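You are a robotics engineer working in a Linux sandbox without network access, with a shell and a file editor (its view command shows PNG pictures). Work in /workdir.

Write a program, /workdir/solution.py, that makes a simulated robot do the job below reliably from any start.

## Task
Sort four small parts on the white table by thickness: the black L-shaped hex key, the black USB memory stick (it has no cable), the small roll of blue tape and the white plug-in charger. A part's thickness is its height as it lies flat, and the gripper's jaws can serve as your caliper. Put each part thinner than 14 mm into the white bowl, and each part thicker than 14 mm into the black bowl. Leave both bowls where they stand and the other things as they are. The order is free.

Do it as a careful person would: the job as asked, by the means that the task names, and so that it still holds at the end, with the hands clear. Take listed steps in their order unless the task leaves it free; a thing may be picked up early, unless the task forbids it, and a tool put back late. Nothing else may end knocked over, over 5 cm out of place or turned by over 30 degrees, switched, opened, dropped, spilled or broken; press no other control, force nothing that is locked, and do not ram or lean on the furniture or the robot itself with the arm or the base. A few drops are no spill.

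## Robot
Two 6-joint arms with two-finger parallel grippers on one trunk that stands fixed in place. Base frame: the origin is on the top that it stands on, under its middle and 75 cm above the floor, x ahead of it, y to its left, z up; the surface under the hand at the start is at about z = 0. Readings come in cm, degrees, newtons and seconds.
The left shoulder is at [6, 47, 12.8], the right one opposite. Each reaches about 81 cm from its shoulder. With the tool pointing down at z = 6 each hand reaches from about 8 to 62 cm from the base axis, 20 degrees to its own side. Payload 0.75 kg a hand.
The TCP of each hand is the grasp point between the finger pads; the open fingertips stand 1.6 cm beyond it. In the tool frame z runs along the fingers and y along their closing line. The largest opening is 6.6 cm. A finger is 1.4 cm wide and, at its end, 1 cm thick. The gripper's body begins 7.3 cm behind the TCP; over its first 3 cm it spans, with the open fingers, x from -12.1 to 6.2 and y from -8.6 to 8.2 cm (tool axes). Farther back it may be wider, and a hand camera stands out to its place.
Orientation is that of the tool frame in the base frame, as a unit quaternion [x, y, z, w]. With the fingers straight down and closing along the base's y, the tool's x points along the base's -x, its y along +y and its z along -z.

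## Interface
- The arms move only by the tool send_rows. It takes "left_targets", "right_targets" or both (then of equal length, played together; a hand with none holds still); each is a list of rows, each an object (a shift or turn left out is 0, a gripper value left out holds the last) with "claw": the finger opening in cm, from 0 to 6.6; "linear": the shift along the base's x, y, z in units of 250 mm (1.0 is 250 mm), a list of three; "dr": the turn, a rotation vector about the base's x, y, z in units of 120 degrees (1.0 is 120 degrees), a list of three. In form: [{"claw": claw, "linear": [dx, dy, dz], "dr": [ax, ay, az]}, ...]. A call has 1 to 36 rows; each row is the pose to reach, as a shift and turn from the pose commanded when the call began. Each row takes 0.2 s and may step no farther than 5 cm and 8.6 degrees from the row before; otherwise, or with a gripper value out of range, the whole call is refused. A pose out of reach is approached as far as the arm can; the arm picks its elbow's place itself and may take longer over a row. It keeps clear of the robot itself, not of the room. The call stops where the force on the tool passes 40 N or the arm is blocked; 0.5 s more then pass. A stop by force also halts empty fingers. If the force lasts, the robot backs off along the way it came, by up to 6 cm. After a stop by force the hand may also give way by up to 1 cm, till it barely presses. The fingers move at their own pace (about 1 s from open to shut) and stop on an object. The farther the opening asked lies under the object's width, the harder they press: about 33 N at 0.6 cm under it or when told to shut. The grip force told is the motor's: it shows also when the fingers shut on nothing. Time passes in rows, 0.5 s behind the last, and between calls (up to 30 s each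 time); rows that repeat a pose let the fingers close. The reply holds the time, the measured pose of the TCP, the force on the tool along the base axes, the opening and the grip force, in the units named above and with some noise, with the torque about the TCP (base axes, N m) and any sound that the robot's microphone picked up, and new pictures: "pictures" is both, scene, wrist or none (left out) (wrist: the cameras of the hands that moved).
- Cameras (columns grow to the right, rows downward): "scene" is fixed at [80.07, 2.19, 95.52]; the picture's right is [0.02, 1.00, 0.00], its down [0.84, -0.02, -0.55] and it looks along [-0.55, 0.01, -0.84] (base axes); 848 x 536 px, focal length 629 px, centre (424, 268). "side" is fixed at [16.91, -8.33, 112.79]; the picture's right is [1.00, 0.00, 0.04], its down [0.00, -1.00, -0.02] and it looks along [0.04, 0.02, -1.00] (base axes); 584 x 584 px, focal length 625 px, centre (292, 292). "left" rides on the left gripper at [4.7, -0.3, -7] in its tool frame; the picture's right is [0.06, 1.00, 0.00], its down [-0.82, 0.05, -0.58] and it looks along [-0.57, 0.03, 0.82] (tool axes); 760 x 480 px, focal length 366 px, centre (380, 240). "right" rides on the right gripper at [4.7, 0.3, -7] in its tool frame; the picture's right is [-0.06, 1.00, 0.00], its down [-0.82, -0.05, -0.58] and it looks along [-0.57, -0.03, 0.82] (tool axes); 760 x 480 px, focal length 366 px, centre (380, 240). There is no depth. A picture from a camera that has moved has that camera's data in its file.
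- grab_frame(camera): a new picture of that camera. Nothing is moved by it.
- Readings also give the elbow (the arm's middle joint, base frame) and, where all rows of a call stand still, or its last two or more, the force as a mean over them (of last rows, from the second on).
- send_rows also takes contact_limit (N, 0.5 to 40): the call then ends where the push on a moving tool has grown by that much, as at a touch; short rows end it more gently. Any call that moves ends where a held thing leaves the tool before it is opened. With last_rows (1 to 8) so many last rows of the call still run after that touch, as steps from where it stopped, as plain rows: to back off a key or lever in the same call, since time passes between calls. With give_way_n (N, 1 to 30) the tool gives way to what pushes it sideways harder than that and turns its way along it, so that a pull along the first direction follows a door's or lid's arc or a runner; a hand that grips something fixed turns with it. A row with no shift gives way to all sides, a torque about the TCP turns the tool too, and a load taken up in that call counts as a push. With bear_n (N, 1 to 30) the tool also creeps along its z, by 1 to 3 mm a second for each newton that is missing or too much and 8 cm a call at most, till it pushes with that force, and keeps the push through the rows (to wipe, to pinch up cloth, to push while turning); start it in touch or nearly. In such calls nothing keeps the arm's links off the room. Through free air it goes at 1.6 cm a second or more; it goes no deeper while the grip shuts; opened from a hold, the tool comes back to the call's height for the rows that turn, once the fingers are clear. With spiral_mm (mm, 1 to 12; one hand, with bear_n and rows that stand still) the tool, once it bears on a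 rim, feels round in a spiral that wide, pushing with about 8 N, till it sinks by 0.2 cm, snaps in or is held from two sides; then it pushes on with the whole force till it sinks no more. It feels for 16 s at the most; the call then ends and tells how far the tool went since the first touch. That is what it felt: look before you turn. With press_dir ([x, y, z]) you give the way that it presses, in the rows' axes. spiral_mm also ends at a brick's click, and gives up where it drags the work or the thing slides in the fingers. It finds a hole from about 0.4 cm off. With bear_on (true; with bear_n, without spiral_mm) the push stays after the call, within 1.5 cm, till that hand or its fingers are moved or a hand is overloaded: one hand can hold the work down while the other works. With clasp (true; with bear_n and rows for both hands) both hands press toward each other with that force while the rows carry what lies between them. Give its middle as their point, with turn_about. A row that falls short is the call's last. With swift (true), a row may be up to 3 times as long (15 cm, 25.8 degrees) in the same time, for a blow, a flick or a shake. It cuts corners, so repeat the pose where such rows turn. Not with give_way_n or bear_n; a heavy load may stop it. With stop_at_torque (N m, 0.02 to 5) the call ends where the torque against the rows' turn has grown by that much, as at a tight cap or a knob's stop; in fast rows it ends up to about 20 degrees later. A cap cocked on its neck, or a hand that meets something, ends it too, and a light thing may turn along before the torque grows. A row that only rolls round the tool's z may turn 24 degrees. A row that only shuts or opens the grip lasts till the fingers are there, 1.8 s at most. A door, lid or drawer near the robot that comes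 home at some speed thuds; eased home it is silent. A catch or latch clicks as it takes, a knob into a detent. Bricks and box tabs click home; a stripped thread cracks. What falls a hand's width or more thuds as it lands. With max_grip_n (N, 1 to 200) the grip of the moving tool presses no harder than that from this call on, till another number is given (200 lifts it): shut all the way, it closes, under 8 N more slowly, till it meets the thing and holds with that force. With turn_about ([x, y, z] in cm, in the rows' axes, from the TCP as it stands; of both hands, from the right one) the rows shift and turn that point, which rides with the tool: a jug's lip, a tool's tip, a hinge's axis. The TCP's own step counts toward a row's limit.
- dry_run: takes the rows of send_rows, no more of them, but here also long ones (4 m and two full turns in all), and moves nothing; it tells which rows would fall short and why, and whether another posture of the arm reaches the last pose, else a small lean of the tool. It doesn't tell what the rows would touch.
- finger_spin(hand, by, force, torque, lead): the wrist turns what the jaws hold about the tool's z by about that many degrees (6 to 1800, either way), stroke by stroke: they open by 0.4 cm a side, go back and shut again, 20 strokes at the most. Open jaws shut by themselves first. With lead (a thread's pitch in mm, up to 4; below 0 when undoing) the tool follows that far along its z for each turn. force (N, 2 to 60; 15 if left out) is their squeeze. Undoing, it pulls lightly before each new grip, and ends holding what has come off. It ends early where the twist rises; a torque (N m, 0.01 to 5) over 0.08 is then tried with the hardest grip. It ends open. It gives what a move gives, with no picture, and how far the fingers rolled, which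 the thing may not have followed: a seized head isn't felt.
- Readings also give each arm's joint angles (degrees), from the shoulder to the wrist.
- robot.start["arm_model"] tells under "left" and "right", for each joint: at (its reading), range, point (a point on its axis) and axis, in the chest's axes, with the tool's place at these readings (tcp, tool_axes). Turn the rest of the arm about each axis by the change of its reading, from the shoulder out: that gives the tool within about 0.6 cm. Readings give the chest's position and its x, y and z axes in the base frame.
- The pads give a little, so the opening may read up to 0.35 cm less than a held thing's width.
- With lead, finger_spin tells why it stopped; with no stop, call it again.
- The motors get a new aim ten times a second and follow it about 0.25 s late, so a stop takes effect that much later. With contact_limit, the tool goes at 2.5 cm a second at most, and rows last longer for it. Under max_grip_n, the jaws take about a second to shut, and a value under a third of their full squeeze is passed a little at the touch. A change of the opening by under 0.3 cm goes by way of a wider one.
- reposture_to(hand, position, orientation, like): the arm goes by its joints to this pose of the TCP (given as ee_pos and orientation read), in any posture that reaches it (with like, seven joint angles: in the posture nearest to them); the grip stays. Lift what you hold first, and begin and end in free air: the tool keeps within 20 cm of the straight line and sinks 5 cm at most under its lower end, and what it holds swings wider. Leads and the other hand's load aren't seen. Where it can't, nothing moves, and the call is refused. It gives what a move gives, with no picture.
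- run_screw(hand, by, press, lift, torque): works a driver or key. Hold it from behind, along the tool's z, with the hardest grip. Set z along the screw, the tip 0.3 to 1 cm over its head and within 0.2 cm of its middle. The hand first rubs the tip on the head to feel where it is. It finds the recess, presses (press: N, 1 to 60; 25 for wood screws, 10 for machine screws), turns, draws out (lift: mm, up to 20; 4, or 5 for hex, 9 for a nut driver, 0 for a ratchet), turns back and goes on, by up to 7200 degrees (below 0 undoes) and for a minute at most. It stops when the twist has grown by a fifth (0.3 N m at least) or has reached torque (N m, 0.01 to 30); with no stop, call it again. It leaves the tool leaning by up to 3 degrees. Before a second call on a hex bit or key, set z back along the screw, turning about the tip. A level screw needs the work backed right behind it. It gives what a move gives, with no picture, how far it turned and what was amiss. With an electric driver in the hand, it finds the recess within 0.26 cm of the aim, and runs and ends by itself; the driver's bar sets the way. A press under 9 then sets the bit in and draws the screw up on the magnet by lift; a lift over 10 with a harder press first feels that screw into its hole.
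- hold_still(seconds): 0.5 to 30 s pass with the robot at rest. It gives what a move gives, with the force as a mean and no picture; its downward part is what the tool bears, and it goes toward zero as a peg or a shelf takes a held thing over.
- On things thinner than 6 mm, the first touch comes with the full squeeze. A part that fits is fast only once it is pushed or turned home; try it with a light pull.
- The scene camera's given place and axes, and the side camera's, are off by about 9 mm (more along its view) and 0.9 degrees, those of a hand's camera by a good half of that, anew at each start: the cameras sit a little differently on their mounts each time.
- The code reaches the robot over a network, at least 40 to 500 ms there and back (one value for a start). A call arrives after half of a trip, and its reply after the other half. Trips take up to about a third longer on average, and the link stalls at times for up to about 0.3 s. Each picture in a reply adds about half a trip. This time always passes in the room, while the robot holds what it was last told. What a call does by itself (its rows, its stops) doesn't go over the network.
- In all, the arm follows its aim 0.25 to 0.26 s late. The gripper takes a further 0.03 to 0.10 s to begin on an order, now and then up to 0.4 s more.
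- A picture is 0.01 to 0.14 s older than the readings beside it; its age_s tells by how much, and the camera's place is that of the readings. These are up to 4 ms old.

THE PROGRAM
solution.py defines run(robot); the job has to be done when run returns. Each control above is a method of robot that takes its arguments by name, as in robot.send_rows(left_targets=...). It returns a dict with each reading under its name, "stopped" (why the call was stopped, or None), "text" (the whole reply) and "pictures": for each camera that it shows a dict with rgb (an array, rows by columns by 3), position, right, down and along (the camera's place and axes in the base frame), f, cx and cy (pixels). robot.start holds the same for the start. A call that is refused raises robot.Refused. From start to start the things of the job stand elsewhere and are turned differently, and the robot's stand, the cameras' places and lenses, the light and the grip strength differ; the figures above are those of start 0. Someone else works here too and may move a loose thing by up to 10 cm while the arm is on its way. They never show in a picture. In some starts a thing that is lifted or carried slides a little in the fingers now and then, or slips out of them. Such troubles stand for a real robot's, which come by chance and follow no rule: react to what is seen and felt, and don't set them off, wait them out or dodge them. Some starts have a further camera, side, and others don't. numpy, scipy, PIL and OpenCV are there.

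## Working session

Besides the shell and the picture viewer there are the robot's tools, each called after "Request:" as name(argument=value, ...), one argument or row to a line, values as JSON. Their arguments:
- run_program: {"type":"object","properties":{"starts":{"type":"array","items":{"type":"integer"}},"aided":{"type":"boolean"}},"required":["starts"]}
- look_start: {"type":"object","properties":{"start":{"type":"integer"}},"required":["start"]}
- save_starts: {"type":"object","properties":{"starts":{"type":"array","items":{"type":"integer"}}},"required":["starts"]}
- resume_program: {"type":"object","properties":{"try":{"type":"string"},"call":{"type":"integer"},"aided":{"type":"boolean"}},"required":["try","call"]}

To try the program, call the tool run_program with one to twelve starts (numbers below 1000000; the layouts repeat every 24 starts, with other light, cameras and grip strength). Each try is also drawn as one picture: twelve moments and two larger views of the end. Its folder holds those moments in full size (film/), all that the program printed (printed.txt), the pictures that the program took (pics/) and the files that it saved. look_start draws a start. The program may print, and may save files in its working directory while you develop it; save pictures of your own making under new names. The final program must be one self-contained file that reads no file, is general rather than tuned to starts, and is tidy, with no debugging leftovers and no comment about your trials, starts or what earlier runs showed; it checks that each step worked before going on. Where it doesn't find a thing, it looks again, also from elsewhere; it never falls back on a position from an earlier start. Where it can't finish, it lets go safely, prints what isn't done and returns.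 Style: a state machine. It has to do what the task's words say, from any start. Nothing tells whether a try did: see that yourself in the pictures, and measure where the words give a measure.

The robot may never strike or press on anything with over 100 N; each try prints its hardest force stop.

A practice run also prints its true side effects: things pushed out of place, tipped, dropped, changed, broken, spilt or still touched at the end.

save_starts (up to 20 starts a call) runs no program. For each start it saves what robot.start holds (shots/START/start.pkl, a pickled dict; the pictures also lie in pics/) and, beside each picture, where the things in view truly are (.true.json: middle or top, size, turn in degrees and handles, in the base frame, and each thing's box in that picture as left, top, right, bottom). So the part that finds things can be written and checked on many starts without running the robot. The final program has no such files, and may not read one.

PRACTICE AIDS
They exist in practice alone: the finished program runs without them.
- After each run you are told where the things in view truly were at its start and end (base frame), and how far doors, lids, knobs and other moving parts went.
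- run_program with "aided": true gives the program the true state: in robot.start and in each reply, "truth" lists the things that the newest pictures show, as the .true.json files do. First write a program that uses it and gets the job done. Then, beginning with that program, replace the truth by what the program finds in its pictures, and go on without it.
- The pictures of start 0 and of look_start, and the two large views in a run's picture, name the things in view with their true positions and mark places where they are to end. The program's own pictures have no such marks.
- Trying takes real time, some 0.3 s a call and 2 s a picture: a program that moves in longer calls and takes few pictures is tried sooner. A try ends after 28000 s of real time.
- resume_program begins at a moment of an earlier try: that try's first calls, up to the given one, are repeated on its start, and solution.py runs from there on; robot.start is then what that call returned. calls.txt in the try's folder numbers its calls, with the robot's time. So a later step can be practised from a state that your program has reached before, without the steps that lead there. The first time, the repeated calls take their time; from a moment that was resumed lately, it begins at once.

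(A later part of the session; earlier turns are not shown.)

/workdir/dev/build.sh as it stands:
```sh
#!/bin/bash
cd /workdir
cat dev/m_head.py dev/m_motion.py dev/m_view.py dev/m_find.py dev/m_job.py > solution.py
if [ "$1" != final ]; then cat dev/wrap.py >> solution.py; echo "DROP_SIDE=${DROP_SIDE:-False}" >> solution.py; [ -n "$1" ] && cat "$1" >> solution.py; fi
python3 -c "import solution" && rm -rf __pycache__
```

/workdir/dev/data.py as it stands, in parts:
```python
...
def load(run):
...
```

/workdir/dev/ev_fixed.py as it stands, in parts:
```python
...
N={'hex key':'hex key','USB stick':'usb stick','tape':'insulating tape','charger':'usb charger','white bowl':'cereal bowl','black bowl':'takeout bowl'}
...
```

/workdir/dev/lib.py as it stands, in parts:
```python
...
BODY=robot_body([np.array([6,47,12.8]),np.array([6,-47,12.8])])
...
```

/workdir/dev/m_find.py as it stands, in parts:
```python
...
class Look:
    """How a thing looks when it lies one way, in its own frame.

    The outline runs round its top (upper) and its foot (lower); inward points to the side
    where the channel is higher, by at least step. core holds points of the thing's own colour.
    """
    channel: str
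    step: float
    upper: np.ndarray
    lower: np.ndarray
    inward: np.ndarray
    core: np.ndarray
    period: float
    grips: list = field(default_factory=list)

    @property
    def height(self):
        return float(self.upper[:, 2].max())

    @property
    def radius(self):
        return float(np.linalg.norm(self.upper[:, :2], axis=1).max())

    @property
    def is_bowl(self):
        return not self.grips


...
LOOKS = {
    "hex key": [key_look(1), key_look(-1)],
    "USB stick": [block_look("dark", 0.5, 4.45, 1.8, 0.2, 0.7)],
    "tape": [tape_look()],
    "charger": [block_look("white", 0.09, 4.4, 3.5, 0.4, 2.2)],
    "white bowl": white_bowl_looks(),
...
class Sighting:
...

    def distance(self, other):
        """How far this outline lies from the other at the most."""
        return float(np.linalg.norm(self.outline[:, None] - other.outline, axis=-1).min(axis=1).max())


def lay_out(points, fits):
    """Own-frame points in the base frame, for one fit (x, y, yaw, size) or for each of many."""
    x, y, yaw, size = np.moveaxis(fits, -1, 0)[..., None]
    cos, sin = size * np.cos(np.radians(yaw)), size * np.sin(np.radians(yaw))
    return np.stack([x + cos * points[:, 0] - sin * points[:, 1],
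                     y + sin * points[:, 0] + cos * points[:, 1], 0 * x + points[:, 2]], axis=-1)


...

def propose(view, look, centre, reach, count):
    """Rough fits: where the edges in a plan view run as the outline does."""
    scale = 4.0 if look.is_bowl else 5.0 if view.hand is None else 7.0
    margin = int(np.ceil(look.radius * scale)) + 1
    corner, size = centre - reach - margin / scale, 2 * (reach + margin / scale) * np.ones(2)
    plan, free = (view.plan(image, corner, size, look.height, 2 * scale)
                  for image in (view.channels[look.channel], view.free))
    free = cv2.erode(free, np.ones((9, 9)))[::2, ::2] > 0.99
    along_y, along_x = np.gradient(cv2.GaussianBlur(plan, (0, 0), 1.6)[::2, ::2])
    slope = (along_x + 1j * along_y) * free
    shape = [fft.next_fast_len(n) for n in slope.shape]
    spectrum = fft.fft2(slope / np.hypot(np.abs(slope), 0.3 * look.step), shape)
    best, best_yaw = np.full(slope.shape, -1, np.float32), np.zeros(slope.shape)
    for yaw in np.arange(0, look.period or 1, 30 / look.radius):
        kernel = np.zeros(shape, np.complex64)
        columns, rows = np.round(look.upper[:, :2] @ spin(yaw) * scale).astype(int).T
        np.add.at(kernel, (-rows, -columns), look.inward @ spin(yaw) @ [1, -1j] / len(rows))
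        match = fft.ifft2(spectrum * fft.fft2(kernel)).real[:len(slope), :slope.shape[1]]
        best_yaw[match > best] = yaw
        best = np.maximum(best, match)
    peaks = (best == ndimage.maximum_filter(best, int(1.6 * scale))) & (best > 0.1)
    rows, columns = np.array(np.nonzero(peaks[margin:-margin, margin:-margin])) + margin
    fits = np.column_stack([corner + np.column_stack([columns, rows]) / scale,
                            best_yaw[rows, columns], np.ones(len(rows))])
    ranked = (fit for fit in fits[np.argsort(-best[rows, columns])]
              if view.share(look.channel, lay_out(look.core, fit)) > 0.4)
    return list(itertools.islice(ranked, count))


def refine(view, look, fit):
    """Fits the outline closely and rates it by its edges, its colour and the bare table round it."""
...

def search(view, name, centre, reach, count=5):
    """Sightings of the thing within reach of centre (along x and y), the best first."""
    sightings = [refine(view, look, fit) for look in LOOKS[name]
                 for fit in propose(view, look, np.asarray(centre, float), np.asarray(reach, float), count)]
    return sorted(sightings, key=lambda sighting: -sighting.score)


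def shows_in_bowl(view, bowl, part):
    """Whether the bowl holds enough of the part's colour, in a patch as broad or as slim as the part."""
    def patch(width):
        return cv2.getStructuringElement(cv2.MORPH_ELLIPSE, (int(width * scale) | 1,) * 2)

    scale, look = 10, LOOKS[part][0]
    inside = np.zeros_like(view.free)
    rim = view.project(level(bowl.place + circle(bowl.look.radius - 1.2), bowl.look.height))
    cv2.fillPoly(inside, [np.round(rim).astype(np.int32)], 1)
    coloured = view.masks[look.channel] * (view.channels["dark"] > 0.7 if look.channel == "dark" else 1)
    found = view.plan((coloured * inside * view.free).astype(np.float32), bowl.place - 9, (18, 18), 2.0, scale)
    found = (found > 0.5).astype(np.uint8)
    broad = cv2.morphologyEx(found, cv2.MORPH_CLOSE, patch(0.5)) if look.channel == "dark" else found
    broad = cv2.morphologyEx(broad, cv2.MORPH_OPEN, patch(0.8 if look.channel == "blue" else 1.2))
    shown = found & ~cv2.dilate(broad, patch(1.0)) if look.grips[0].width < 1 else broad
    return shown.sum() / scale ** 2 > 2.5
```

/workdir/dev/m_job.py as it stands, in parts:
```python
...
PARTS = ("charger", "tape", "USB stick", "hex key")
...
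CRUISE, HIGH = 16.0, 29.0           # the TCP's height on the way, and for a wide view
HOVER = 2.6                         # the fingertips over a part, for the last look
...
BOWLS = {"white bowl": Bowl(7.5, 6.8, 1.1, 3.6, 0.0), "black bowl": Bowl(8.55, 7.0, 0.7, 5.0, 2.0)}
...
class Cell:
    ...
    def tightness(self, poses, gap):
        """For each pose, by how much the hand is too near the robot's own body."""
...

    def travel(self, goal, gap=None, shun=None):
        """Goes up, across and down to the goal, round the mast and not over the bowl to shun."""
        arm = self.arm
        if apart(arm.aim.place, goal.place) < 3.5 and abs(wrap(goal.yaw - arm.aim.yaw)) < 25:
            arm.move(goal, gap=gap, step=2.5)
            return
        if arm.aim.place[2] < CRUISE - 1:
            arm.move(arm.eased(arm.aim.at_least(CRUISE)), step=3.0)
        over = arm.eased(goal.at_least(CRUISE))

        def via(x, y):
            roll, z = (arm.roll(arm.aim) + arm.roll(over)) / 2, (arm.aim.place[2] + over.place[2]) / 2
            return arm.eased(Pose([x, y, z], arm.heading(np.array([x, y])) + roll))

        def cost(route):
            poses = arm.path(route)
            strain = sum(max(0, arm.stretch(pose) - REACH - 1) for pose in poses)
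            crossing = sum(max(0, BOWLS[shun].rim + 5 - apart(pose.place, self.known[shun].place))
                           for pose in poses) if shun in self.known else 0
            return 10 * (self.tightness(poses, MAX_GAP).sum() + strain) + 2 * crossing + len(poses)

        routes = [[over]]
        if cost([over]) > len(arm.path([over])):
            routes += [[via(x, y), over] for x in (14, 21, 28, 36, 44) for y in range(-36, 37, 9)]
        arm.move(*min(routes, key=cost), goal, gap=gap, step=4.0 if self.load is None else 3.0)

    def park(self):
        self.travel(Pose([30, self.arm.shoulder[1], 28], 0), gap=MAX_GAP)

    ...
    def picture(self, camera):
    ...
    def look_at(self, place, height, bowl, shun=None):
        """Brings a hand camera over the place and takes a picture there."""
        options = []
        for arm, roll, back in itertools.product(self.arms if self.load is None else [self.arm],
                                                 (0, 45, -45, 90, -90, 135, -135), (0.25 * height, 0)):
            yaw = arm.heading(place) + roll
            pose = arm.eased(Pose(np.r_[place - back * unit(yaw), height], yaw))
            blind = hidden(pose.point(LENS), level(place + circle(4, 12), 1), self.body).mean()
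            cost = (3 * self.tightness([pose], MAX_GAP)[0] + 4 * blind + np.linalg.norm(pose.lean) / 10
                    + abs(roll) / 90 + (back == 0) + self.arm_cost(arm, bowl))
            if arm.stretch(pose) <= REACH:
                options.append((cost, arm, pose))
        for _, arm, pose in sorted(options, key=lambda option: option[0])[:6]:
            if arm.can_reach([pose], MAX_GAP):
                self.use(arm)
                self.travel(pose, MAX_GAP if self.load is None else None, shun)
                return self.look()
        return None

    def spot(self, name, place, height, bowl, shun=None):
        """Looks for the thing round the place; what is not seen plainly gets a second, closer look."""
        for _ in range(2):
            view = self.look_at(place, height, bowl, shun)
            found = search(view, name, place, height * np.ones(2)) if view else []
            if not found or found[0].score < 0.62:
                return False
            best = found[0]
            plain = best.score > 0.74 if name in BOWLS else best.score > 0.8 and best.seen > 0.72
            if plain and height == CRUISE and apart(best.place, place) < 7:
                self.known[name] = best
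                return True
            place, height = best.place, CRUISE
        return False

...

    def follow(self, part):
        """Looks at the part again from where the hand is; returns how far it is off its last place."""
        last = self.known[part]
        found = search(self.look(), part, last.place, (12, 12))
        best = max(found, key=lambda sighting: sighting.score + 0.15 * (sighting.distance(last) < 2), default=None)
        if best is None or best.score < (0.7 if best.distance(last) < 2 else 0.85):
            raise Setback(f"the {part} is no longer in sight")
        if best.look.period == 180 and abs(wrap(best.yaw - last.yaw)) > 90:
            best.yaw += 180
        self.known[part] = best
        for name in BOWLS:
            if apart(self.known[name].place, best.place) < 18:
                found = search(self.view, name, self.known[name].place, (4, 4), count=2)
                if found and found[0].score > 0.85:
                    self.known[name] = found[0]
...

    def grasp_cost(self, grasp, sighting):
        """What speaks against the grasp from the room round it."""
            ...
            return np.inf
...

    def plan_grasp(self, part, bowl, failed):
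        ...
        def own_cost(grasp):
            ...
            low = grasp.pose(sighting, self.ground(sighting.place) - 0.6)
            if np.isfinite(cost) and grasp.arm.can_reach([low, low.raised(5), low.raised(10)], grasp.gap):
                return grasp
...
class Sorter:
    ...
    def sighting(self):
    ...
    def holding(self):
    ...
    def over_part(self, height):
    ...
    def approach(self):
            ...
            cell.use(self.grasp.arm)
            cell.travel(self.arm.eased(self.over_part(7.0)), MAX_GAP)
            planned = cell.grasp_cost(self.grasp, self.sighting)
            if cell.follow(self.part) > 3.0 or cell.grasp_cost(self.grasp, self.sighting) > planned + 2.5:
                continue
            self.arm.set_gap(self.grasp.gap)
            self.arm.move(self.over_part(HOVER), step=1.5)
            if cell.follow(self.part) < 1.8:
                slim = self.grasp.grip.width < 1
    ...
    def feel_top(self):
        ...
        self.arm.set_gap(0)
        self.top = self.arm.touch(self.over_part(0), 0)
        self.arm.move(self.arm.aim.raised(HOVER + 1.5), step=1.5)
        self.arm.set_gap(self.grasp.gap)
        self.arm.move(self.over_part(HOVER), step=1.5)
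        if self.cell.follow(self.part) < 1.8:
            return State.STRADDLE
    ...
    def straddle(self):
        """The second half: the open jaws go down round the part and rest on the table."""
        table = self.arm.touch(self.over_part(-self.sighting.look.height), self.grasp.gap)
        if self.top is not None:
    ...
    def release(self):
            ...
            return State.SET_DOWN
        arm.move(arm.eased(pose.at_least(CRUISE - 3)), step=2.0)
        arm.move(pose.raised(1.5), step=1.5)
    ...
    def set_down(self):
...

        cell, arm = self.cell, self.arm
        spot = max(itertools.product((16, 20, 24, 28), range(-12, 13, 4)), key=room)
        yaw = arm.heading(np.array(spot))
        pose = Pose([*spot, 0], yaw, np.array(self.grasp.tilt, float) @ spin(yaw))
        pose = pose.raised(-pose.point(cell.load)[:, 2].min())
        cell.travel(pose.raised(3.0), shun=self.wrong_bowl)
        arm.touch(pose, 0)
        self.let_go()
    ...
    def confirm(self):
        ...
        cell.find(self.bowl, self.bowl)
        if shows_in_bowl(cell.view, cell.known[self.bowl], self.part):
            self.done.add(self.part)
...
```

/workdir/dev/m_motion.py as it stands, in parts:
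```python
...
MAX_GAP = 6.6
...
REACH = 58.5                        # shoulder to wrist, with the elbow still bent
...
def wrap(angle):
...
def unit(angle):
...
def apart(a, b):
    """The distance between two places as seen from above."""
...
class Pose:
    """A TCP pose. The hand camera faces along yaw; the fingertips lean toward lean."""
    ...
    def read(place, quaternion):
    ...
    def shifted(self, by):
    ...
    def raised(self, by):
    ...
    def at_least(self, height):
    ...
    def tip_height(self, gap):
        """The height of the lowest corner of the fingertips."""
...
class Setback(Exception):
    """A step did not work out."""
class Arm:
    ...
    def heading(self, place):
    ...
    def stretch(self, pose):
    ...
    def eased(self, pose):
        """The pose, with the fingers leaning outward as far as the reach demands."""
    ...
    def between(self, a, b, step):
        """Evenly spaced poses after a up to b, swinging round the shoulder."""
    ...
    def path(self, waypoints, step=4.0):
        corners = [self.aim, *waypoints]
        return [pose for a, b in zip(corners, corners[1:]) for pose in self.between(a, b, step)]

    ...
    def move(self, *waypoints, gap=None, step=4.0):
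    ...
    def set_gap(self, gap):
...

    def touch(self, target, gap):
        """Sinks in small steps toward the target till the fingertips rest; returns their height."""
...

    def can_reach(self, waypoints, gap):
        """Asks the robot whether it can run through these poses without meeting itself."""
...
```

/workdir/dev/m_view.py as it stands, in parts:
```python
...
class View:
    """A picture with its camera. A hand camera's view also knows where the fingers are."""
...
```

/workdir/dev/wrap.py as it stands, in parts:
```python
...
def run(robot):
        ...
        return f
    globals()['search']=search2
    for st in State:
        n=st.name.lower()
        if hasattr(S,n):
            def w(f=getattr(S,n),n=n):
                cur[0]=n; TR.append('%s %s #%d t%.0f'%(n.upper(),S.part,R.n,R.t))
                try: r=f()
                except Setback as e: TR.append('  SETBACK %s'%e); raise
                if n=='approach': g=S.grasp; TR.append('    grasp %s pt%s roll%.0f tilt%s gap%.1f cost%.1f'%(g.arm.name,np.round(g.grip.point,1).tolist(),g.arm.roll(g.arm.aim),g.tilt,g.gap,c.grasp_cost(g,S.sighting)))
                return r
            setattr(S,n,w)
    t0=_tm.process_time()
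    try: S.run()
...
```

View /workdir/dev/m0.jpg

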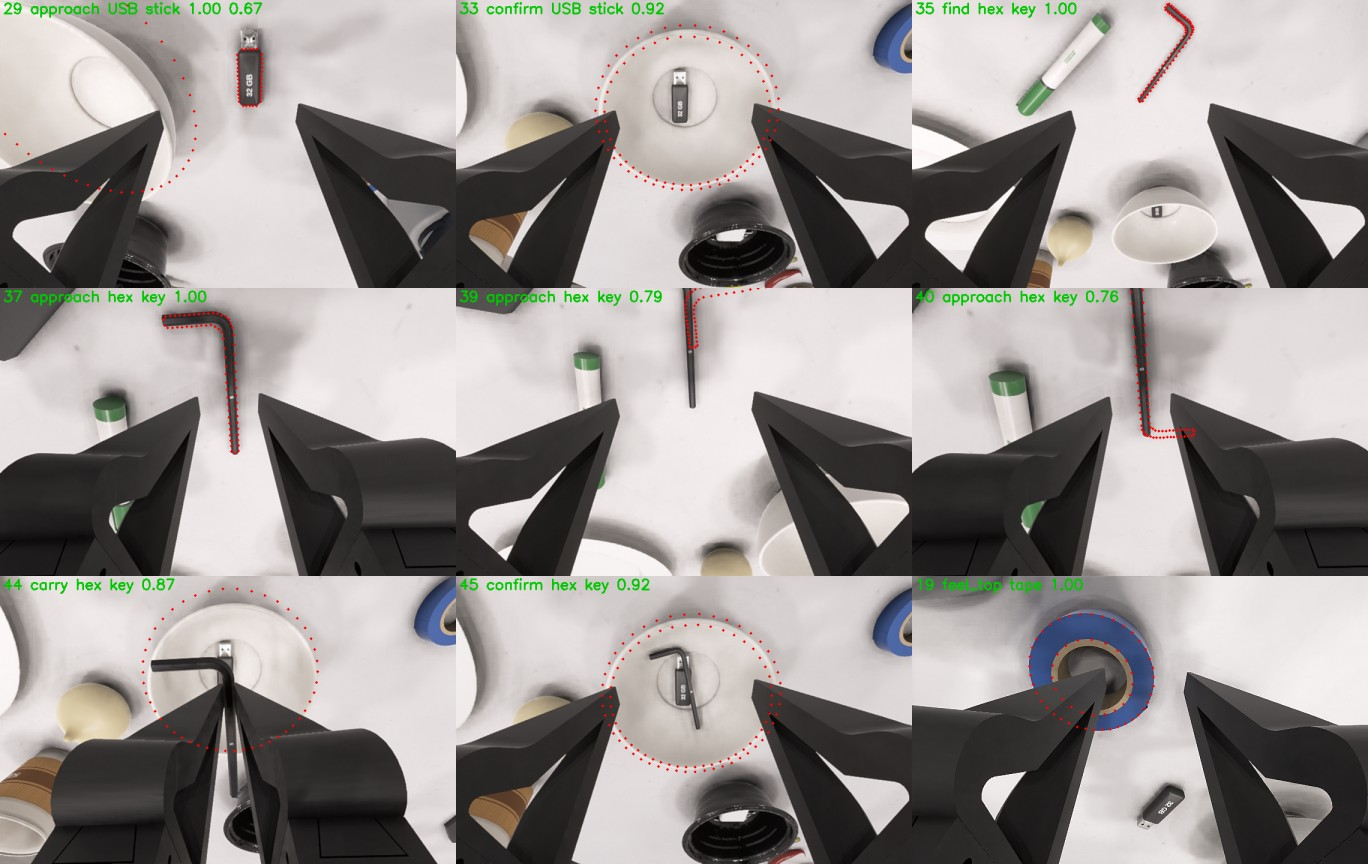

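```bash
cd /workdir; python3 - <<'E'
def sub(p,pairs):
    s=open(p).read()
    for a,b in pairs:
        if isinstance(a,tuple):
            i=s.index(a[0]); j=s.index(a[1],i); s=s[:i]+b+s[j:]
        else:
            assert s.count(a)==1,(s.count(a),a); s=s.replace(a,b)
    open(p,'w').write(s)
open('dev/sub.py','w').write('''def sub(p,pairs):
    s=open(p).read()
    for a,b in pairs:
        if isinstance(a,tuple):
            assert s.count(a[0])==1,(s.count(a[0]),a[0])
            i=s.index(a[0]); j=s.index(a[1],i); s=s[:i]+b+s[j:]
        else:
            assert s.count(a)==1,(s.count(a),a); s=s.replace(a,b)
    open(p,'w').write(s)
''')
sub('dev/m_motion.py',[(('    def touch(self, target, gap):','    def can_reach'),'''    def touch(self, target):
        """Sinks toward the target in small steps till the fingertips rest; returns their height.

        They rest when the hand lags behind a step and the upward force passes the joints' friction.
        """
        fine = np.interp(apart(target.place, self.shoulder), (18, 40), (0.18, 0.3))
        friction, lag = 6.0, 0.0
        while True:
            before = self.pose.place
            above = before[2] - target.place[2]
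            if above < -1.2:
                raise Setback("the fingertips met nothing")
            step = 0.7 if above > 1.3 and not lag else fine
            aside = 0.7 * (target.place - before)[:2] * (above > 0.6 and not lag)
            self.move(self.aim.shifted([*aside, -step]))
            sunk = before[2] - self.pose.place[2]
            force = self.reply[self.name + "_force"][2]
            lag = lag + step - sunk if sunk < 0.75 * step and force > friction + 2 else 0.0
            if lag and sunk < 0.35 * step and force > friction + 6:
                height = self.pose.tip_height(self.gap)
                self.move(self.aim.raised(lag))
                return height
            if sunk > 0.9 * step:
                friction = max(friction, force)

''')])
sub('dev/m_find.py',[
('def propose(view, look, centre, reach, count):','def propose(view, look, centre, reach, yaws, count):'),
('    for yaw in np.arange(0, look.period or 1, 30 / look.radius):','    for yaw in yaws:'),
(('def search(view, name','def shows_in_bowl'),'''def search(view, name, centre, reach, count=5):
    """Sightings of the thing within reach of centre (along x and y), the best first."""
    sightings = []
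    for look in LOOKS[name]:
        yaws = np.arange(0, look.period or 1, 30 / look.radius)
        fits = propose(view, look, np.asarray(centre, float), np.asarray(reach, float), yaws, count)
        sightings += [refine(view, look, fit) for fit in fits]
    return sorted(sightings, key=lambda sighting: -sighting.score)


def track(view, last, reach):
    """The best fit that lies about as the last sighting did, even if little of it is in view."""
    yaws = last.yaw + np.arange(-12, 13, 4) * bool(last.look.period)
    fits = propose(view, last.look, last.place, np.full(2, reach), np.unique(yaws), 4)
    sightings = [refine(view, last.look, fit) for fit in fits + [np.r_[last.place, last.yaw, 1]]]
    return max(sightings, key=lambda sighting: sighting.score - 0.05 * apart(sighting.place, last.place))


'''),
(('\n    def distance(self, other)','\n\ndef lay_out'),'''
    @property
    def plain(self):
        """Whether this is beyond doubt."""
        return self.score > 0.74 if self.look.is_bowl else self.score > 0.8 and self.seen > 0.72
'''),
('patch(0.5)) if look','patch(0.9)) if look'),
('    return shown.sum() / scale ** 2 > 2.5','    return shown.sum() / scale ** 2'),
])
sub('dev/m_job.py',[
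(('    def travel(self, goal','    def park(self)'),'''    def route(self, arm, goal, shun=None):
        """Waypoints up, across and down to the goal, round the mast and not over the bowl to shun."""
        def via(x, y):
            roll, z = (arm.roll(up) + arm.roll(over)) / 2, (up.place[2] + over.place[2]) / 2
            return arm.eased(Pose([x, y, z], arm.heading(np.array([x, y])) + roll))

        def trouble(poses):
            strain = sum(max(0, arm.stretch(pose) - REACH - 1) for pose in poses)
            crossing = sum(max(0, BOWLS[shun].rim + 5 - apart(pose.place, self.known[shun].place))
                           for pose in poses) if shun in self.known else 0
            return 10 * (self.tightness(poses, MAX_GAP).sum() + strain) + 2 * crossing

        def cost(waypoints):
            poses = arm.path(waypoints)
            return trouble(poses) + len(poses)

        up, over = arm.eased(arm.aim.at_least(CRUISE)), arm.eased(goal.at_least(CRUISE))
        routes = [[up, over]]
        if trouble(arm.path(routes[0])) > trouble([up, over]) + 1:
            routes += [[up, via(x, y), over] for x in (14, 21, 28, 36, 44) for y in range(-36, 37, 9)]
        return min(routes, key=cost) + [goal]

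    def in_reach(self, arm, goal, gap):
        return arm.can_reach(self.route(arm, goal), gap)

    def travel(self, goal, gap=None, shun=None):
        """Goes to the goal; the fingers move only once the hand is up."""
        arm = self.arm
        if apart(arm.aim.place, goal.place) < 5 and abs(wrap(goal.yaw - arm.aim.yaw)) < 25:
            arm.move(goal, gap=gap, step=2.5)
            return
        up, *across = self.route(arm, goal, shun)
        if up.place[2] > arm.aim.place[2] + 1:
            arm.move(up, step=3.0)
        arm.move(*across, gap=gap, step=4.0 if self.load is None else 3.0)

'''),
('if arm.can_reach([pose], MAX_GAP):','if self.in_reach(arm, pose, MAX_GAP):'),
('''            plain = best.score > 0.74 if name in BOWLS else best.score > 0.8 and best.seen > 0.72
            if plain and height''','''            if best.plain and height'''),
(('    def follow(self, part):','    def grasp_cost'),'''    def follow(self, part, reach):
        """Looks at the part again from where the hand is; tells whether it lies within reach of its place."""
        view, last = self.look(), self.known[part]
        for name in BOWLS:
            if apart(self.known[name].place, last.place) < 18:
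                bowl = track(view, self.known[name], 3.0)
                if bowl.score > 0.85:
                    self.known[name] = bowl
        near = track(view, last, reach)
        if near.score > 0.93 and near.seen > 0.72:
            self.known[part] = near
            return True
        found = search(view, part, last.place, (13, 13))
        if found and found[0].plain and found[0].score > near.score + 0.05:
            self.known[part] = found[0]
            return False
        if near.score < 0.75:
            raise Setback(f"the {part} is no longer in sight")
        self.known[part] = near
        return True

    def backed(self, pose):
        """The pose moved back as far as there is room, which brings more of a part into the picture."""
        poses = [self.arm.eased(pose.shifted(np.r_[-back * unit(pose.yaw), 0])) for back in (2.4, 1.2, 0)]
        return poses[np.argmin(self.tightness(poses, MAX_GAP))]

'''),
('grasp.arm.can_reach([low, low.raised(5), low.raised(10)], grasp.gap)','self.in_reach(grasp.arm, low, grasp.gap)'),
('cell.travel(self.arm.eased(self.over_part(7.0)), MAX_GAP)','cell.travel(cell.backed(self.over_part(7.0)), MAX_GAP)'),
('if cell.follow(self.part) > 3.0 or cell','if not cell.follow(self.part, 3.0) or cell'),
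('''            self.arm.set_gap(self.grasp.gap)
            self.arm.move(self.over_part(HOVER), step=1.5)
            if cell.follow(self.part) < 1.8:''','''            self.arm.move(self.arm.eased(self.over_part(6.5)), self.over_part(HOVER), gap=self.grasp.gap, step=1.2)
            if cell.follow(self.part, 1.5):'''),
('''        self.top = self.arm.touch(self.over_part(0), 0)
        self.arm.move(self.arm.aim.raised(HOVER + 1.5), step=1.5)
        self.arm.set_gap(self.grasp.gap)
        self.arm.move(self.over_part(HOVER), step=1.5)
        if self.cell.follow(self.part) < 1.8:''','''        self.top = self.arm.touch(self.over_part(0))
        self.arm.move(self.arm.eased(self.over_part(6.5)), step=1.5)
        self.arm.move(self.over_part(HOVER), gap=self.grasp.gap, step=1.0)
        if self.cell.follow(self.part, 1.5):'''),
('self.arm.touch(self.over_part(-self.sighting.look.height), self.grasp.gap)','self.arm.touch(self.over_part(-self.sighting.look.height))'),
('arm.touch(pose, 0)','arm.touch(pose)'),
('pose.at_least(CRUISE - 3)','pose.at_least(CRUISE - 1.5)'),
('''        cell, arm = self.cell, self.arm
        if self.holding():
            self.attempts''','''        cell, arm = self.cell, self.arm
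        if cell.load is not None:
            arm.set_gap(0)
        if self.holding():
            self.attempts'''),
("        if shows_in_bowl(cell.view, cell.known[self.bowl], self.part):","        if shows_in_bowl(cell.view, cell.known[self.bowl], self.part) > 2.0:"),
])
sub('dev/m_motion.py',[("        return [pose for a, b in zip(corners, corners[1:]) for pose in self.between(a, b, step)]",
"        return [pose for a, b in zip(corners, corners[1:]) for pose in self.between(a, b, step)]")])
sub('dev/wrap.py',[("    globals()['search']=search2","""    globals()['search']=search2
    tk=track
    def track2(view,last,reach):
        x=tk(view,last,reach)
        TR.append('    p%d track %s: [%.2f s%.2f d%s]'%(len(LOG)-1,last.look.channel+('B' if last.look.is_bowl else ''),x.score,x.seen,np.round(x.place-last.place,1).tolist()))
        if not last.look.is_bowl: LOG[-1]['found'].append(('t',x.outline,x.score))
        return x
    globals()['track']=track2
    sb=shows_in_bowl
    def sb2(view,bowl,part):
        x=sb(view,bowl,part); TR.append('    p%d inbowl %s %.1f'%(len(LOG)-1,part,x)); return x
    globals()['shows_in_bowl']=sb2""")])
E
cat > dev/ev_bowl.py <<'E'
from lib import *
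from ev_fixed import N
for run in sys.argv[1:]:
  for e in load(run):
    if e['tag'] in('confirm','survey') and e['cam'] in('left','right') and e['found']:
        v=View(e['pic'],BODY,Pose.read(*e['pose']),e['gap'],e['mount']); n,o,sc=e['found'][0]
        if n not in BOWLS or sc<.74: continue
        b=search(v,n,o.mean(0)[:2],(3,3))[0]; c=e['truth'][N[n]]['centre']
        print(run,e['i'],n,*['%s%s %.1f'%(p[:3],'*' if apart(e['truth'][N[p]]['centre'],c)<7 else ' ',shows_in_bowl(v,b,p)) for p in (PARTS[2:] if n[0]=='w' else PARTS[:2])])
E
python3 dev/ev_bowl.py 008_start5; dev/build.sh
```

```text
008_start5 4 white bowl USB  0.0 hex  0.0
008_start5 5 black bowl cha  0.0 tap  0.0
008_start5 15 black bowl cha* 14.9 tap  0.0
008_start5 33 white bowl USB* 0.0 hex  2.9
008_start5 45 white bowl USB* 3.0 hex* 5.8
```

Request:
run_program(
  starts=[5,4,0,21],
  aided=true,
)

```text
start 5: the program ran to its end; ended at 257 s after 218 calls; force stops 1, the hardest at 50 N; side effects: none; picture: runs/009_start5/film.png
truly, at the start (base frame, cm): usb stick middle [18.5, -14.9, 0.5], turned -95.0 degrees; cereal bowl middle [30.8, -14.0, 3.4], turned 0.0 degrees; usb charger middle [9.1, 7.9, 1.2], turned -40.0 degrees; takeout bowl middle [39.0, 8.7, 3.5], turned -151.0 degrees; insulating tape middle [9.6, -5.1, 1.0], turned 85.0 degrees; hex key middle [17.0, -32.0, 0.3], turned -167.0 degrees; raisin bagel middle [41.0, 44.3, 1.9]; marker pen middle [24.8, -38.0, 0.9], turned 0.0 degrees; chilli middle [40.9, 32.8, 0.9], turned 0.0 degrees; dinner plate middle [52.8, -40.0, 1.3], turned 0.0 degrees; onion middle [45.8, -20.0, 3.9], turned 10.0 degrees; banana middle [44.5, 24.2, 1.6]; paper cup middle [59.8, -18.0, 5.6], turned 0.0 degrees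; long usb cable middle [53.8, 77.0, 0.2]
truly, at the end (base frame, cm): usb stick middle [31.1, -14.5, 1.3], turned -127.0 degrees; cereal bowl middle [30.8, -14.0, 3.4], turned 0.0 degrees; usb charger middle [38.2, 6.7, 1.6], turned -49.0 degrees; takeout bowl middle [39.8, 9.1, 3.5], turned -151.0 degrees; insulating tape middle [41.4, 10.5, 1.4], turned 114.0 degrees; hex key middle [32.0, -14.1, 2.7], turned -114.0 degrees; marker pen middle [24.8, -38.0, 0.9], turned 0.0 degrees; raisin bagel middle [41.0, 44.3, 1.9]; chilli middle [40.9, 32.8, 0.9], turned 0.0 degrees; dinner plate middle [52.8, -40.0, 1.3], turned 0.0 degrees; banana middle [44.5, 24.2, 1.6]; onion middle [45.8, -20.0, 3.9], turned 10.0 degrees
charger: 24 mm thick, for the black bowl
tape: 19 mm thick, for the black bowl
USB stick: 9 mm thick, for the white bowl
the USB stick does not show in the white bowl
seize: a move ended early: stopped in row 1 (right hand): the force on the tool passed its limit at 50 N (the readings are from after the stop); the commanded pose is now the measured one
hex key: 5 mm thick, for the white bowl
all four parts are sorted
cpu 33 pics 37

start 4: the program ran to its end; ended at 302 s after 308 calls; force stops 1, the hardest at 40 N; side effects: none; picture: runs/009_start4/film.png
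truly, at the start (base frame, cm): usb stick middle [13.3, -18.6, 0.5], turned 100.0 degrees; cereal bowl middle [31.2, -25.8, 3.4], turned 87.0 degrees; usb charger middle [14.0, 0.4, 1.2], turned 137.0 degrees; takeout bowl middle [43.6, -2.1, 3.5], turned 99.0 degrees; insulating tape middle [18.6, -8.9, 1.0], turned 69.0 degrees; hex key middle [11.8, -35.1, 0.3], turned 14.0 degrees; potato middle [29.9, 50.9, 2.6], turned 70.0 degrees; marker pen middle [27.2, -43.0, 0.9], turned 0.0 degrees; raisin bagel middle [41.0, 39.3, 1.9]; onion middle [48.2, -25.0, 3.9], turned 10.0 degrees; wide usb plug middle [24.6, 63.8, 0.3], turned -140.0 degrees; chilli middle [40.9, 27.8, 0.9], turned 0.0 degrees; dinner plate middle [55.2, -45.0, 1.3], turned 0.0 degrees; banana middle [44.5, 19.2, 1.6]; paper cup middle [62.2, -23.0, 5.6], turned 0.0 degrees
truly, at the end (base frame, cm): usb stick middle [31.4, -25.5, 1.3], turned 39.0 degrees; cereal bowl middle [31.2, -25.8, 3.4], turned 87.0 degrees; usb charger middle [45.9, -1.2, 1.6], turned 52.0 degrees; takeout bowl middle [43.6, -2.1, 3.5], turned 99.0 degrees; insulating tape middle [42.3, -1.5, 2.9], turned 53.0 degrees; hex key middle [12.3, -39.2, 0.3], turned 3.0 degrees; potato middle [29.9, 50.9, 2.6], turned 70.0 degrees; marker pen middle [27.2, -43.0, 0.9], turned 0.0 degrees; raisin bagel middle [41.0, 39.3, 1.9]; wide usb plug middle [24.6, 63.8, 0.3], turned -140.0 degrees; chilli middle [40.9, 27.8, 0.9], turned 0.0 degrees; dinner plate middle [55.2, -45.0, 1.3], turned 0.0 degrees; onion middle [48.2, -25.0, 3.9], turned 10.0 degrees; banana middle [44.5, 19.2, 1.6]; cross screwdriver middle [31.0, 81.0, 1.5], turned 8.0 degrees; long usb cable middle [53.8, 72.0, 0.2]
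charger: 24 mm thick, for the black bowl
tape: 19 mm thick, for the black bowl
USB stick: 9 mm thick, for the white bowl
approach: a move ended early: out of reach
seize: a move ended early: stopped in row 1 (right hand): the force on the tool passed its limit at 40 N (the readings are from after the stop); the commanded pose is now the measured one
approach: a move ended early: out of reach
hex key: 4 mm thick, for the white bowl
carry: a move ended early: stopped in row 1 (right hand): the held thing left the tool; the commanded pose is now the measured one
the hex key does not show in the white bowl
approach: no grasp of the hex key is in reach
approach: no grasp of the hex key is in reach
approach: no grasp of the hex key is in reach
not done: hex key
cpu 47 pics 40

start 0: the program ran to its end; ended at 266 s after 200 calls; force stops 0; side effects: none; picture: runs/009_start0/film.png
truly, at the start (base frame, cm): usb stick middle [12.7, -24.9, 0.5], turned -52.0 degrees; cereal bowl middle [32.3, -24.8, 3.4], turned -9.0 degrees; usb charger middle [22.4, -5.9, 1.2], turned -150.0 degrees; takeout bowl middle [46.2, -4.1, 3.5], turned 100.0 degrees; insulating tape middle [5.9, -12.7, 1.0], turned -40.0 degrees; hex key middle [17.6, -36.8, 0.3], turned -45.0 degrees; potato middle [29.9, 45.9, 2.6], turned 70.0 degrees; wide usb plug middle [24.6, 58.8, 0.3], turned -140.0 degrees; raisin bagel middle [41.0, 34.3, 1.9]; marker pen middle [25.7, -48.0, 0.9], turned 0.0 degrees; onion middle [46.7, -30.0, 3.9], turned 10.0 degrees; chilli middle [40.9, 22.8, 0.9], turned 0.0 degrees; cross screwdriver middle [31.0, 76.0, 1.5], turned 8.0 degrees; dinner plate middle [53.7, -50.0, 1.3], turned 0.0 degrees; long usb cable middle [53.8, 67.0, 0.2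]
truly, at the end (base frame, cm): usb stick middle [31.8, -24.9, 1.3], turned -137.0 degrees; cereal bowl middle [32.3, -24.8, 3.4], turned -9.0 degrees; usb charger middle [47.9, -4.8, 1.6], turned -135.0 degrees; takeout bowl middle [46.2, -4.1, 3.5], turned 100.0 degrees; insulating tape middle [45.0, -1.7, 2.6], turned -79.0 degrees; hex key middle [32.6, -23.5, 2.8], turned -31.0 degrees; potato middle [29.9, 45.9, 2.6], turned 70.0 degrees; marker pen middle [25.7, -48.0, 0.9], turned 0.0 degrees; wide usb plug middle [24.6, 58.8, 0.3], turned -140.0 degrees; raisin bagel middle [41.0, 34.3, 1.9]; onion middle [46.7, -30.0, 3.9], turned 10.0 degrees; dinner plate middle [53.7, -50.0, 1.3], turned 0.0 degrees; chilli middle [40.9, 22.8, 0.9], turned 0.0 degrees; cross screwdriver middle [31.0, 76.0, 1.5], turned 8.0 degrees; long usb cable middle [53.8, 67.0, 0.2]; paper cup middle [60.7, -28.0, 5.6], turned 0.0 degrees
charger: 23 mm thick, for the black bowl
approach: the tape is no longer in sight
tape: 19 mm thick, for the black bowl
USB stick: 9 mm thick, for the white bowl
hex key: 4 mm thick, for the white bowl
all four parts are sorted
cpu 31 pics 34

start 21: the program ran to its end; ended at 224 s after 197 calls; force stops 0; side effects: none; picture: runs/009_start21/film.png
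truly, at the start (base frame, cm): usb stick middle [17.4, -20.7, 0.5], turned 53.0 degrees; cereal bowl middle [38.0, -32.2, 3.4], turned -83.0 degrees; usb charger middle [13.7, -0.4, 1.2], turned 85.0 degrees; takeout bowl middle [51.8, -5.1, 3.5], turned -143.0 degrees; insulating tape middle [9.0, -10.6, 1.0], turned 45.0 degrees; hex key middle [22.8, -35.7, 0.3], turned -179.0 degrees; potato middle [29.9, 45.9, 2.6], turned 70.0 degrees; raisin bagel middle [41.0, 34.3, 1.9]; onion middle [53.0, -35.6, 3.9], turned 10.0 degrees; marker pen middle [32.0, -53.6, 0.9], turned 0.0 degrees; wide usb plug middle [24.6, 58.8, 0.3], turned -140.0 degrees; chilli middle [40.9, 22.8, 0.9], turned 0.0 degrees; long usb cable middle [53.8, 67.0, 0.2]; paper cup middle [67.0, -33.6, 5.6], turned 0.0 degrees; cross screwdriver middle [31.0, 76.0, 1.5], turned 8.0 degrees; dinner plate middle [60.0, -55.6, 1.3], turned 0.0 degrees
truly, at the end (base frame, cm): usb stick middle [37.6, -31.1, 1.3], turned 23.0 degrees; cereal bowl middle [37.9, -32.0, 3.4], turned -83.0 degrees; usb charger middle [52.7, -5.8, 1.6], turned 60.0 degrees; takeout bowl middle [51.8, -5.1, 3.5], turned -143.0 degrees; insulating tape middle [51.4, -2.3, 2.8], turned -20.0 degrees; hex key middle [37.5, -31.7, 3.6], turned -136.0 degrees; potato middle [29.9, 45.9, 2.6], turned 70.0 degrees; marker pen middle [32.0, -53.6, 0.9], turned 0.0 degrees; wide usb plug middle [24.6, 58.8, 0.3], turned -140.0 degrees; raisin bagel middle [41.0, 34.3, 1.9]; onion middle [53.0, -35.6, 3.9], turned 10.0 degrees; chilli middle [40.9, 22.8, 0.9], turned 0.0 degrees; cross screwdriver middle [31.0, 76.0, 1.5], turned 8.0 degrees; dinner plate middle [60.0, -55.6, 1.3], turned 0.0 degrees; long usb cable middle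 [53.8, 67.0, 0.2]; banana middle [44.5, 14.2, 1.6]
charger: 25 mm thick, for the black bowl
tape: 18 mm thick, for the black bowl
USB stick: 8 mm thick, for the white bowl
the USB stick does not show in the white bowl
hex key: 5 mm thick, for the white bowl
all four parts are sorted
cpu 28 pics 34
```

```bash
cd /workdir; awk '/^FIND hex/{s=1} s' runs/009_start5/trace.txt | grep -v "track darkB\|track whiteB\|track creamB" | sed -n '8,30p' | cut -c1-120; echo ======; awk '/^FIND hex/{s=1} s' runs/009_start4/trace.txt | grep -v "track darkB\|track whiteB\|track creamB" | head -120| cut -c1-170 | uniq -w 40
```

```text
    p29 track dark: [1.00 s1.00 d[-0.2, 0.2]]
    grasp right pt[1, 0] roll-48 tilt(0, 0) gap2.8 cost0.4
STRADDLE hex key #168 t196
      #169 t197 r [16.31, -30.84, 4.44] g2.89 F[1.0, -0.0, 8.0] 
      #170 t198 r [16.15, -30.68, 3.75] g2.89 F[2.0, -0.0, 8.0] 
      #171 t199 r [16.19, -30.64, 3.09] g2.89 F[1.0, 0.0, 7.0] 
      #172 t200 r [16.15, -30.67, 2.36] g2.89 F[2.0, 0.0, 10.0] 
      #173 t201 r [16.17, -30.65, 2.16] g2.89 F[1.0, 0.0, 8.0] 
      #174 t202 r [16.19, -30.63, 1.96] g2.89 F[1.0, 0.0, 9.0] 
      #175 t203 r [16.21, -30.57, 1.76] g2.89 F[1.0, 1.0, 8.0] 
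      #176 t204 r [16.21, -30.55, 1.67] g2.90 F[1.0, -1.0, 15.0] 
      #177 t205 r [16.21, -30.53, 1.66] g2.96 F[-1.0, -2.0, 29.0] 
      #178 t206 r [16.21, -30.53, 1.66] g2.91 F[-0.0, -3.0, 21.0] 
SEIZE hex key #178 t206
      #179 t207 r [16.31, -31.15, 1.65] g1.58 F[-1.0, -2.0, -3.0] stopped in row 1 (right hand): the force on the tool p
  SETBACK a move ended early: stopped in row 1 (right hand): the force on the tool passed its limit at 50 N (the reading
RECOVER hex key #179 t207
      #180 t208 r [16.41, -31.28, 1.64] g2.86 F[-4.0, -5.0, 1.0] 
      #181 t210 r [16.43, -31.43, 15.3] g2.86 F[2.0, 0.0, -10.0] 
CHOOSE hex key #181 t210
FIND hex key #181 t210
      #183 t213 r [15.14, -33.7, 15.92] g6.56 F[4.0, 10.0, 3.0] 
    p30 wrist hex key: [1.00 s1.00 e[1.0, -0.5]] [0.74 s0.85 e[-2.8, -5.4]]
======
FIND hex key #155 t176
      #157 t178 r [10.67, -39.6, 16.42] g6.59 F[4.0, 4.0, 5.0] 
    p26 wrist hex key: [0.97 s0.87 e[0.1, -0.3]] [0.82 s0.51 e[-0.3, -4.8]]
APPROACH hex key #158 t178
      #160 t185 r [16.39, -35.84, 9.92] g6.59 F[1.0, -0.0, 6.0] 
  SETBACK a move ended early: out of reach
RECOVER hex key #160 t185
      #161 t186 r [16.37, -35.82, 9.85] g6.59 F[1.0, -1.0, 6.0] 
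      #162 t188 r [16.4, -35.98, 15.22] g6.59 F[-0.0, 1.0, -9.0] 
CHOOSE hex key #162 t188
FIND hex key #162 t188
      #164 t191 r [10.39, -40.11, 15.76] g6.59 F[2.0, 6.0, 6.0] 
    p27 wrist hex key: [0.98 s0.85 e[0.0, -0.3]] [0.83 s0.51 e[-0.3, -5.0]]
APPROACH hex key #165 t191
    dry: right hand would fall short: row 23, 24 (row 23: the arm would meet the robot's body; short by 1.5 cm and 0.0 degrees; no clear posture reaches the last pose fr
      #168 t198 r [15.3, -31.12, 9.1] g6.59 F[1.0, 0.0, 5.0] 
      #169 t199 r [15.3, -31.12, 8.93] g6.59 F[0.0, 1.0, 7.0] 
    p28 track dark: [1.00 s0.81 d[0.1, 0.0]]
      #171 t202 r [16.11, -33.39, 4.24] g2.88 F[0.0, 1.0, 6.0] 
    p29 track dark: [1.00 s0.55 d[-0.5, 0.2]]
    p29 wrist hex key: [1.00 s0.55 e[-0.3, -0.1]] [0.78 s0.54 e[3.3, 4.9]]
    grasp right pt[4.5, 2.0] roll-128 tilt(12, 0) gap2.8 cost1.8
STRADDLE hex key #172 t202
      #173 t204 r [15.98, -33.54, 3.57] g2.88 F[2.0, 2.0, 7.0] 
      #174 t205 r [15.9, -33.47, 2.89] g2.88 F[2.0, 1.0, 7.0] 
      #175 t206 r [15.78, -33.59, 2.22] g2.88 F[2.0, 1.0, 7.0] 
      #176 t207 r [15.79, -33.52, 1.98] g2.88 F[2.0, 2.0, 7.0] 
      #177 t208 r [15.83, -33.51, 1.76] g2.88 F[2.0, 0.0, 9.0] 
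      #178 t209 r [15.85, -33.5, 1.75] g2.90 F[1.0, 2.0, 24.0] 
      #179 t210 r [15.83, -33.5, 1.75] g2.85 F[2.0, -1.0, 14.0] 
SEIZE hex key #179 t210
      #180 t211 r [15.4, -33.63, 1.74] g0.67 F[-0.0, 1.0, 4.0] stopped in row 1 (right hand): the force on the tool passed its limit at 40 N (the readings are from after 
  SETBACK a move ended early: stopped in row 1 (right hand): the force on the tool passed its limit at 40 N (the readings are from after the stop); the commanded pose is 
RECOVER hex key #180 t211
      #181 t213 r [15.35, -33.56, 1.76] g2.81 F[1.0, 4.0, 2.0] 
      #182 t215 r [15.32, -33.74, 15.5] g2.87 F[-2.0, 1.0, -9.0] 
CHOOSE hex key #182 t215
FIND hex key #182 t215
      #184 t220 r [9.93, -39.99, 16.1] g6.57 F[1.0, 7.0, 4.0] 
    p30 wrist hex key: [0.97 s0.79 e[-0.2, -0.4]] [0.88 s0.49 e[0.6, -4.8]]
APPROACH hex key #185 t220
      #187 t226 r [15.99, -35.89, 10.27] g6.57 F[2.0, 1.0, 6.0] 
  SETBACK a move ended early: out of reach
RECOVER hex key #187 t226
      #188 t227 r [15.99, -35.94, 10.15] g6.57 F[0.0, 1.0, 6.0] 
      #189 t228 r [15.79, -36.13, 15.07] g6.57 F[2.0, 0.0, -8.0] 
CHOOSE hex key #189 t228
FIND hex key #189 t228
      #191 t231 r [9.27, -40.69, 15.73] g6.57 F[1.0, 7.0, 6.0] 
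    p31 wrist hex key: [0.96 s0.79 e[-0.2, -0.4]] [0.89 s0.49 e[0.6, -4.8]]
APPROACH hex key #192 t231
      #194 t239 r [14.37, -31.58, 8.73] g6.57 F[-1.0, 2.0, 6.0] 
      #195 t240 r [14.37, -31.64, 8.56] g6.57 F[-1.0, 2.0, 6.0] 
    p32 track dark: [0.97 s0.81 d[0.3, 0.1]]
      #197 t242 r [15.17, -33.75, 4.21] g2.85 F[-1.0, 2.0, 8.0] 
    p33 track dark: [1.00 s0.54 d[-0.3, -0.0]]
    p33 wrist hex key: [1.00 s0.54 e[0.1, -0.1]] [0.84 s0.54 e[3.2, 5.1]]
    grasp right pt[4.5, 2.0] roll-128 tilt(12, 0) gap2.8 cost1.6
STRADDLE hex key #198 t242
      #199 t245 r [15.08, -33.7, 3.62] g2.85 F[1.0, 1.0, 7.0] 
      #200 t246 r [15.04, -33.72, 2.85] g2.85 F[2.0, 1.0, 7.0] 
      #201 t247 r [15.05, -33.68, 2.73] g2.85 F[2.0, 1.0, 7.0] 
      #202 t248 r [15.06, -33.64, 2.49] g2.85 F[0.0, 1.0, 8.0] 
      #203 t249 r [15.15, -33.66, 2.18] g2.85 F[-1.0, 3.0, 6.0] 
      #204 t250 r [15.17, -33.65, 2.04] g2.85 F[1.0, 2.0, 7.0] 
      #205 t251 r [15.13, -33.71, 1.94] g2.85 F[1.0, 1.0, 8.0] 
      #206 t252 r [15.17, -33.68, 1.76] g2.89 F[-2.0, 2.0, 14.0] 
      #207 t253 r [15.18, -33.68, 1.75] g2.89 F[-1.0, 5.0, 24.0] 
      #208 t254 r [15.18, -33.68, 1.75] g2.89 F[-3.0, -2.0, 21.0] 
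SEIZE hex key #208 t254
      #209 t255 r [14.98, -33.74, 1.71] g0.44 F[-6.0, 0.0, 24.0] 
      #210 t257 r [14.93, -34.47, 4.66] g0.45 F[1.0, 0.0, -10.0] 
CARRY hex key #210 t257
      #212 t258 r [14.96, -34.17, 15.08] g0.02 F[1.0, 1.0, -8.0] 
      #213 t259 r [14.98, -34.11, 15.14] g0.02 F[2.0, 3.0, 3.0] stopped in row 1 (right hand): the held thing left the tool; the commanded pose is now the measured one
  SETBACK a move ended early: stopped in row 1 (right hand): the held thing left the tool; the commanded pose is now the measured one
RECOVER hex key #213 t259
      #214 t260 r [14.97, -34.11, 15.14] g0.02 F[1.0, 2.0, 3.0] 
      #215 t262 r [15.0, -34.13, 15.13] g2.42 F[2.0, 1.0, 2.0] 
      #216 t263 r [14.97, -34.23, 15.71] g2.42 F[-2.0, -1.0, -8.0] 
CONFIRM hex key #216 t263
      #218 t267 r [27.64, -28.87, 15.73] g6.54 F[-9.0, -6.0, -4.0] 
    p34 wrist white bowl: [1.00 s0.79 e[-0.3, -0.2]] [0.94 s0.80 e[-0.0, -0.2]]
    p34 inbowl hex key 1.5
CHOOSE hex key #219 t267
FIND hex key #219 t267
      #221 t270 r [12.69, -37.1, 16.27] g6.54 F[7.0, 6.0, 4.0] 
    p35 wrist hex key: [0.96 s0.81 e[-0.0, 2.7]] [0.89 s0.48 e[-0.6, -1.7]]
APPROACH hex key #222 t270
    dry: right hand would fall short: row 11, 12 (row 11: the arm would meet the robot's body; short by 1.0 cm and 0.0 degrees; no clear posture reaches the last pose fr
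  SETBACK no grasp of the hex key is in reach
RECOVER hex key #247 t270
CHOOSE hex key #247 t270
FIND hex key #247 t270
      #249 t280 r [15.55, -40.32, 16.08] g6.54 F[5.0, 4.0, 4.0] 
    p36 wrist hex key: [0.98 s0.81 e[-0.1, 2.8]] [0.91 s0.42 e[-0.0, 2.8]]
```

```bash
cd /workdir; python3 dev/show.py 009_start4 31,32,33,35; ls runs/009_start4/film; grep -h "dry:" runs/009_start4/trace.txt | cut -c1-220 | sed 's/row [0-9, ]*//g' | sort | uniq -c | sort -rn | head -5; grep -n "dry_run" runs/009_start4/calls.txt | sed -n '30p'
```

```text
00_0s.png
01_17s.png
02_41s.png
03_61s.png
04_80s.png
05_103s.png
06_124s.png
07_156s.png
08_185s.png
09_223s.png
10_283s.png
11_302s.png
     14     dry: right hand would fall short: (: the arm would meet the robot's body; short by 1.6 cm and 0.0 degrees; no clear posture reaches the last pose fr
     10     dry: right hand would fall short: (: the arm would meet the robot's body; short by 1.5 cm and 0.0 degrees; no clear posture reaches the last pose fr
     10     dry: right hand would fall short: (: the arm would meet the robot's body; short by 1.2 cm and 0.0 degrees; no clear posture reaches the last pose fr
      8     dry: right hand would fall short: (: the arm would meet the robot's body; short by 0.9 cm and 0.0 degrees; no clear posture reaches the last pose fr
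      6     dry: right hand would fall short: (: the arm would meet the robot's body; short by 2.2 cm and 0.0 degrees; no clear posture reaches the last pose fr
217:217 262.8 s dry_run
```

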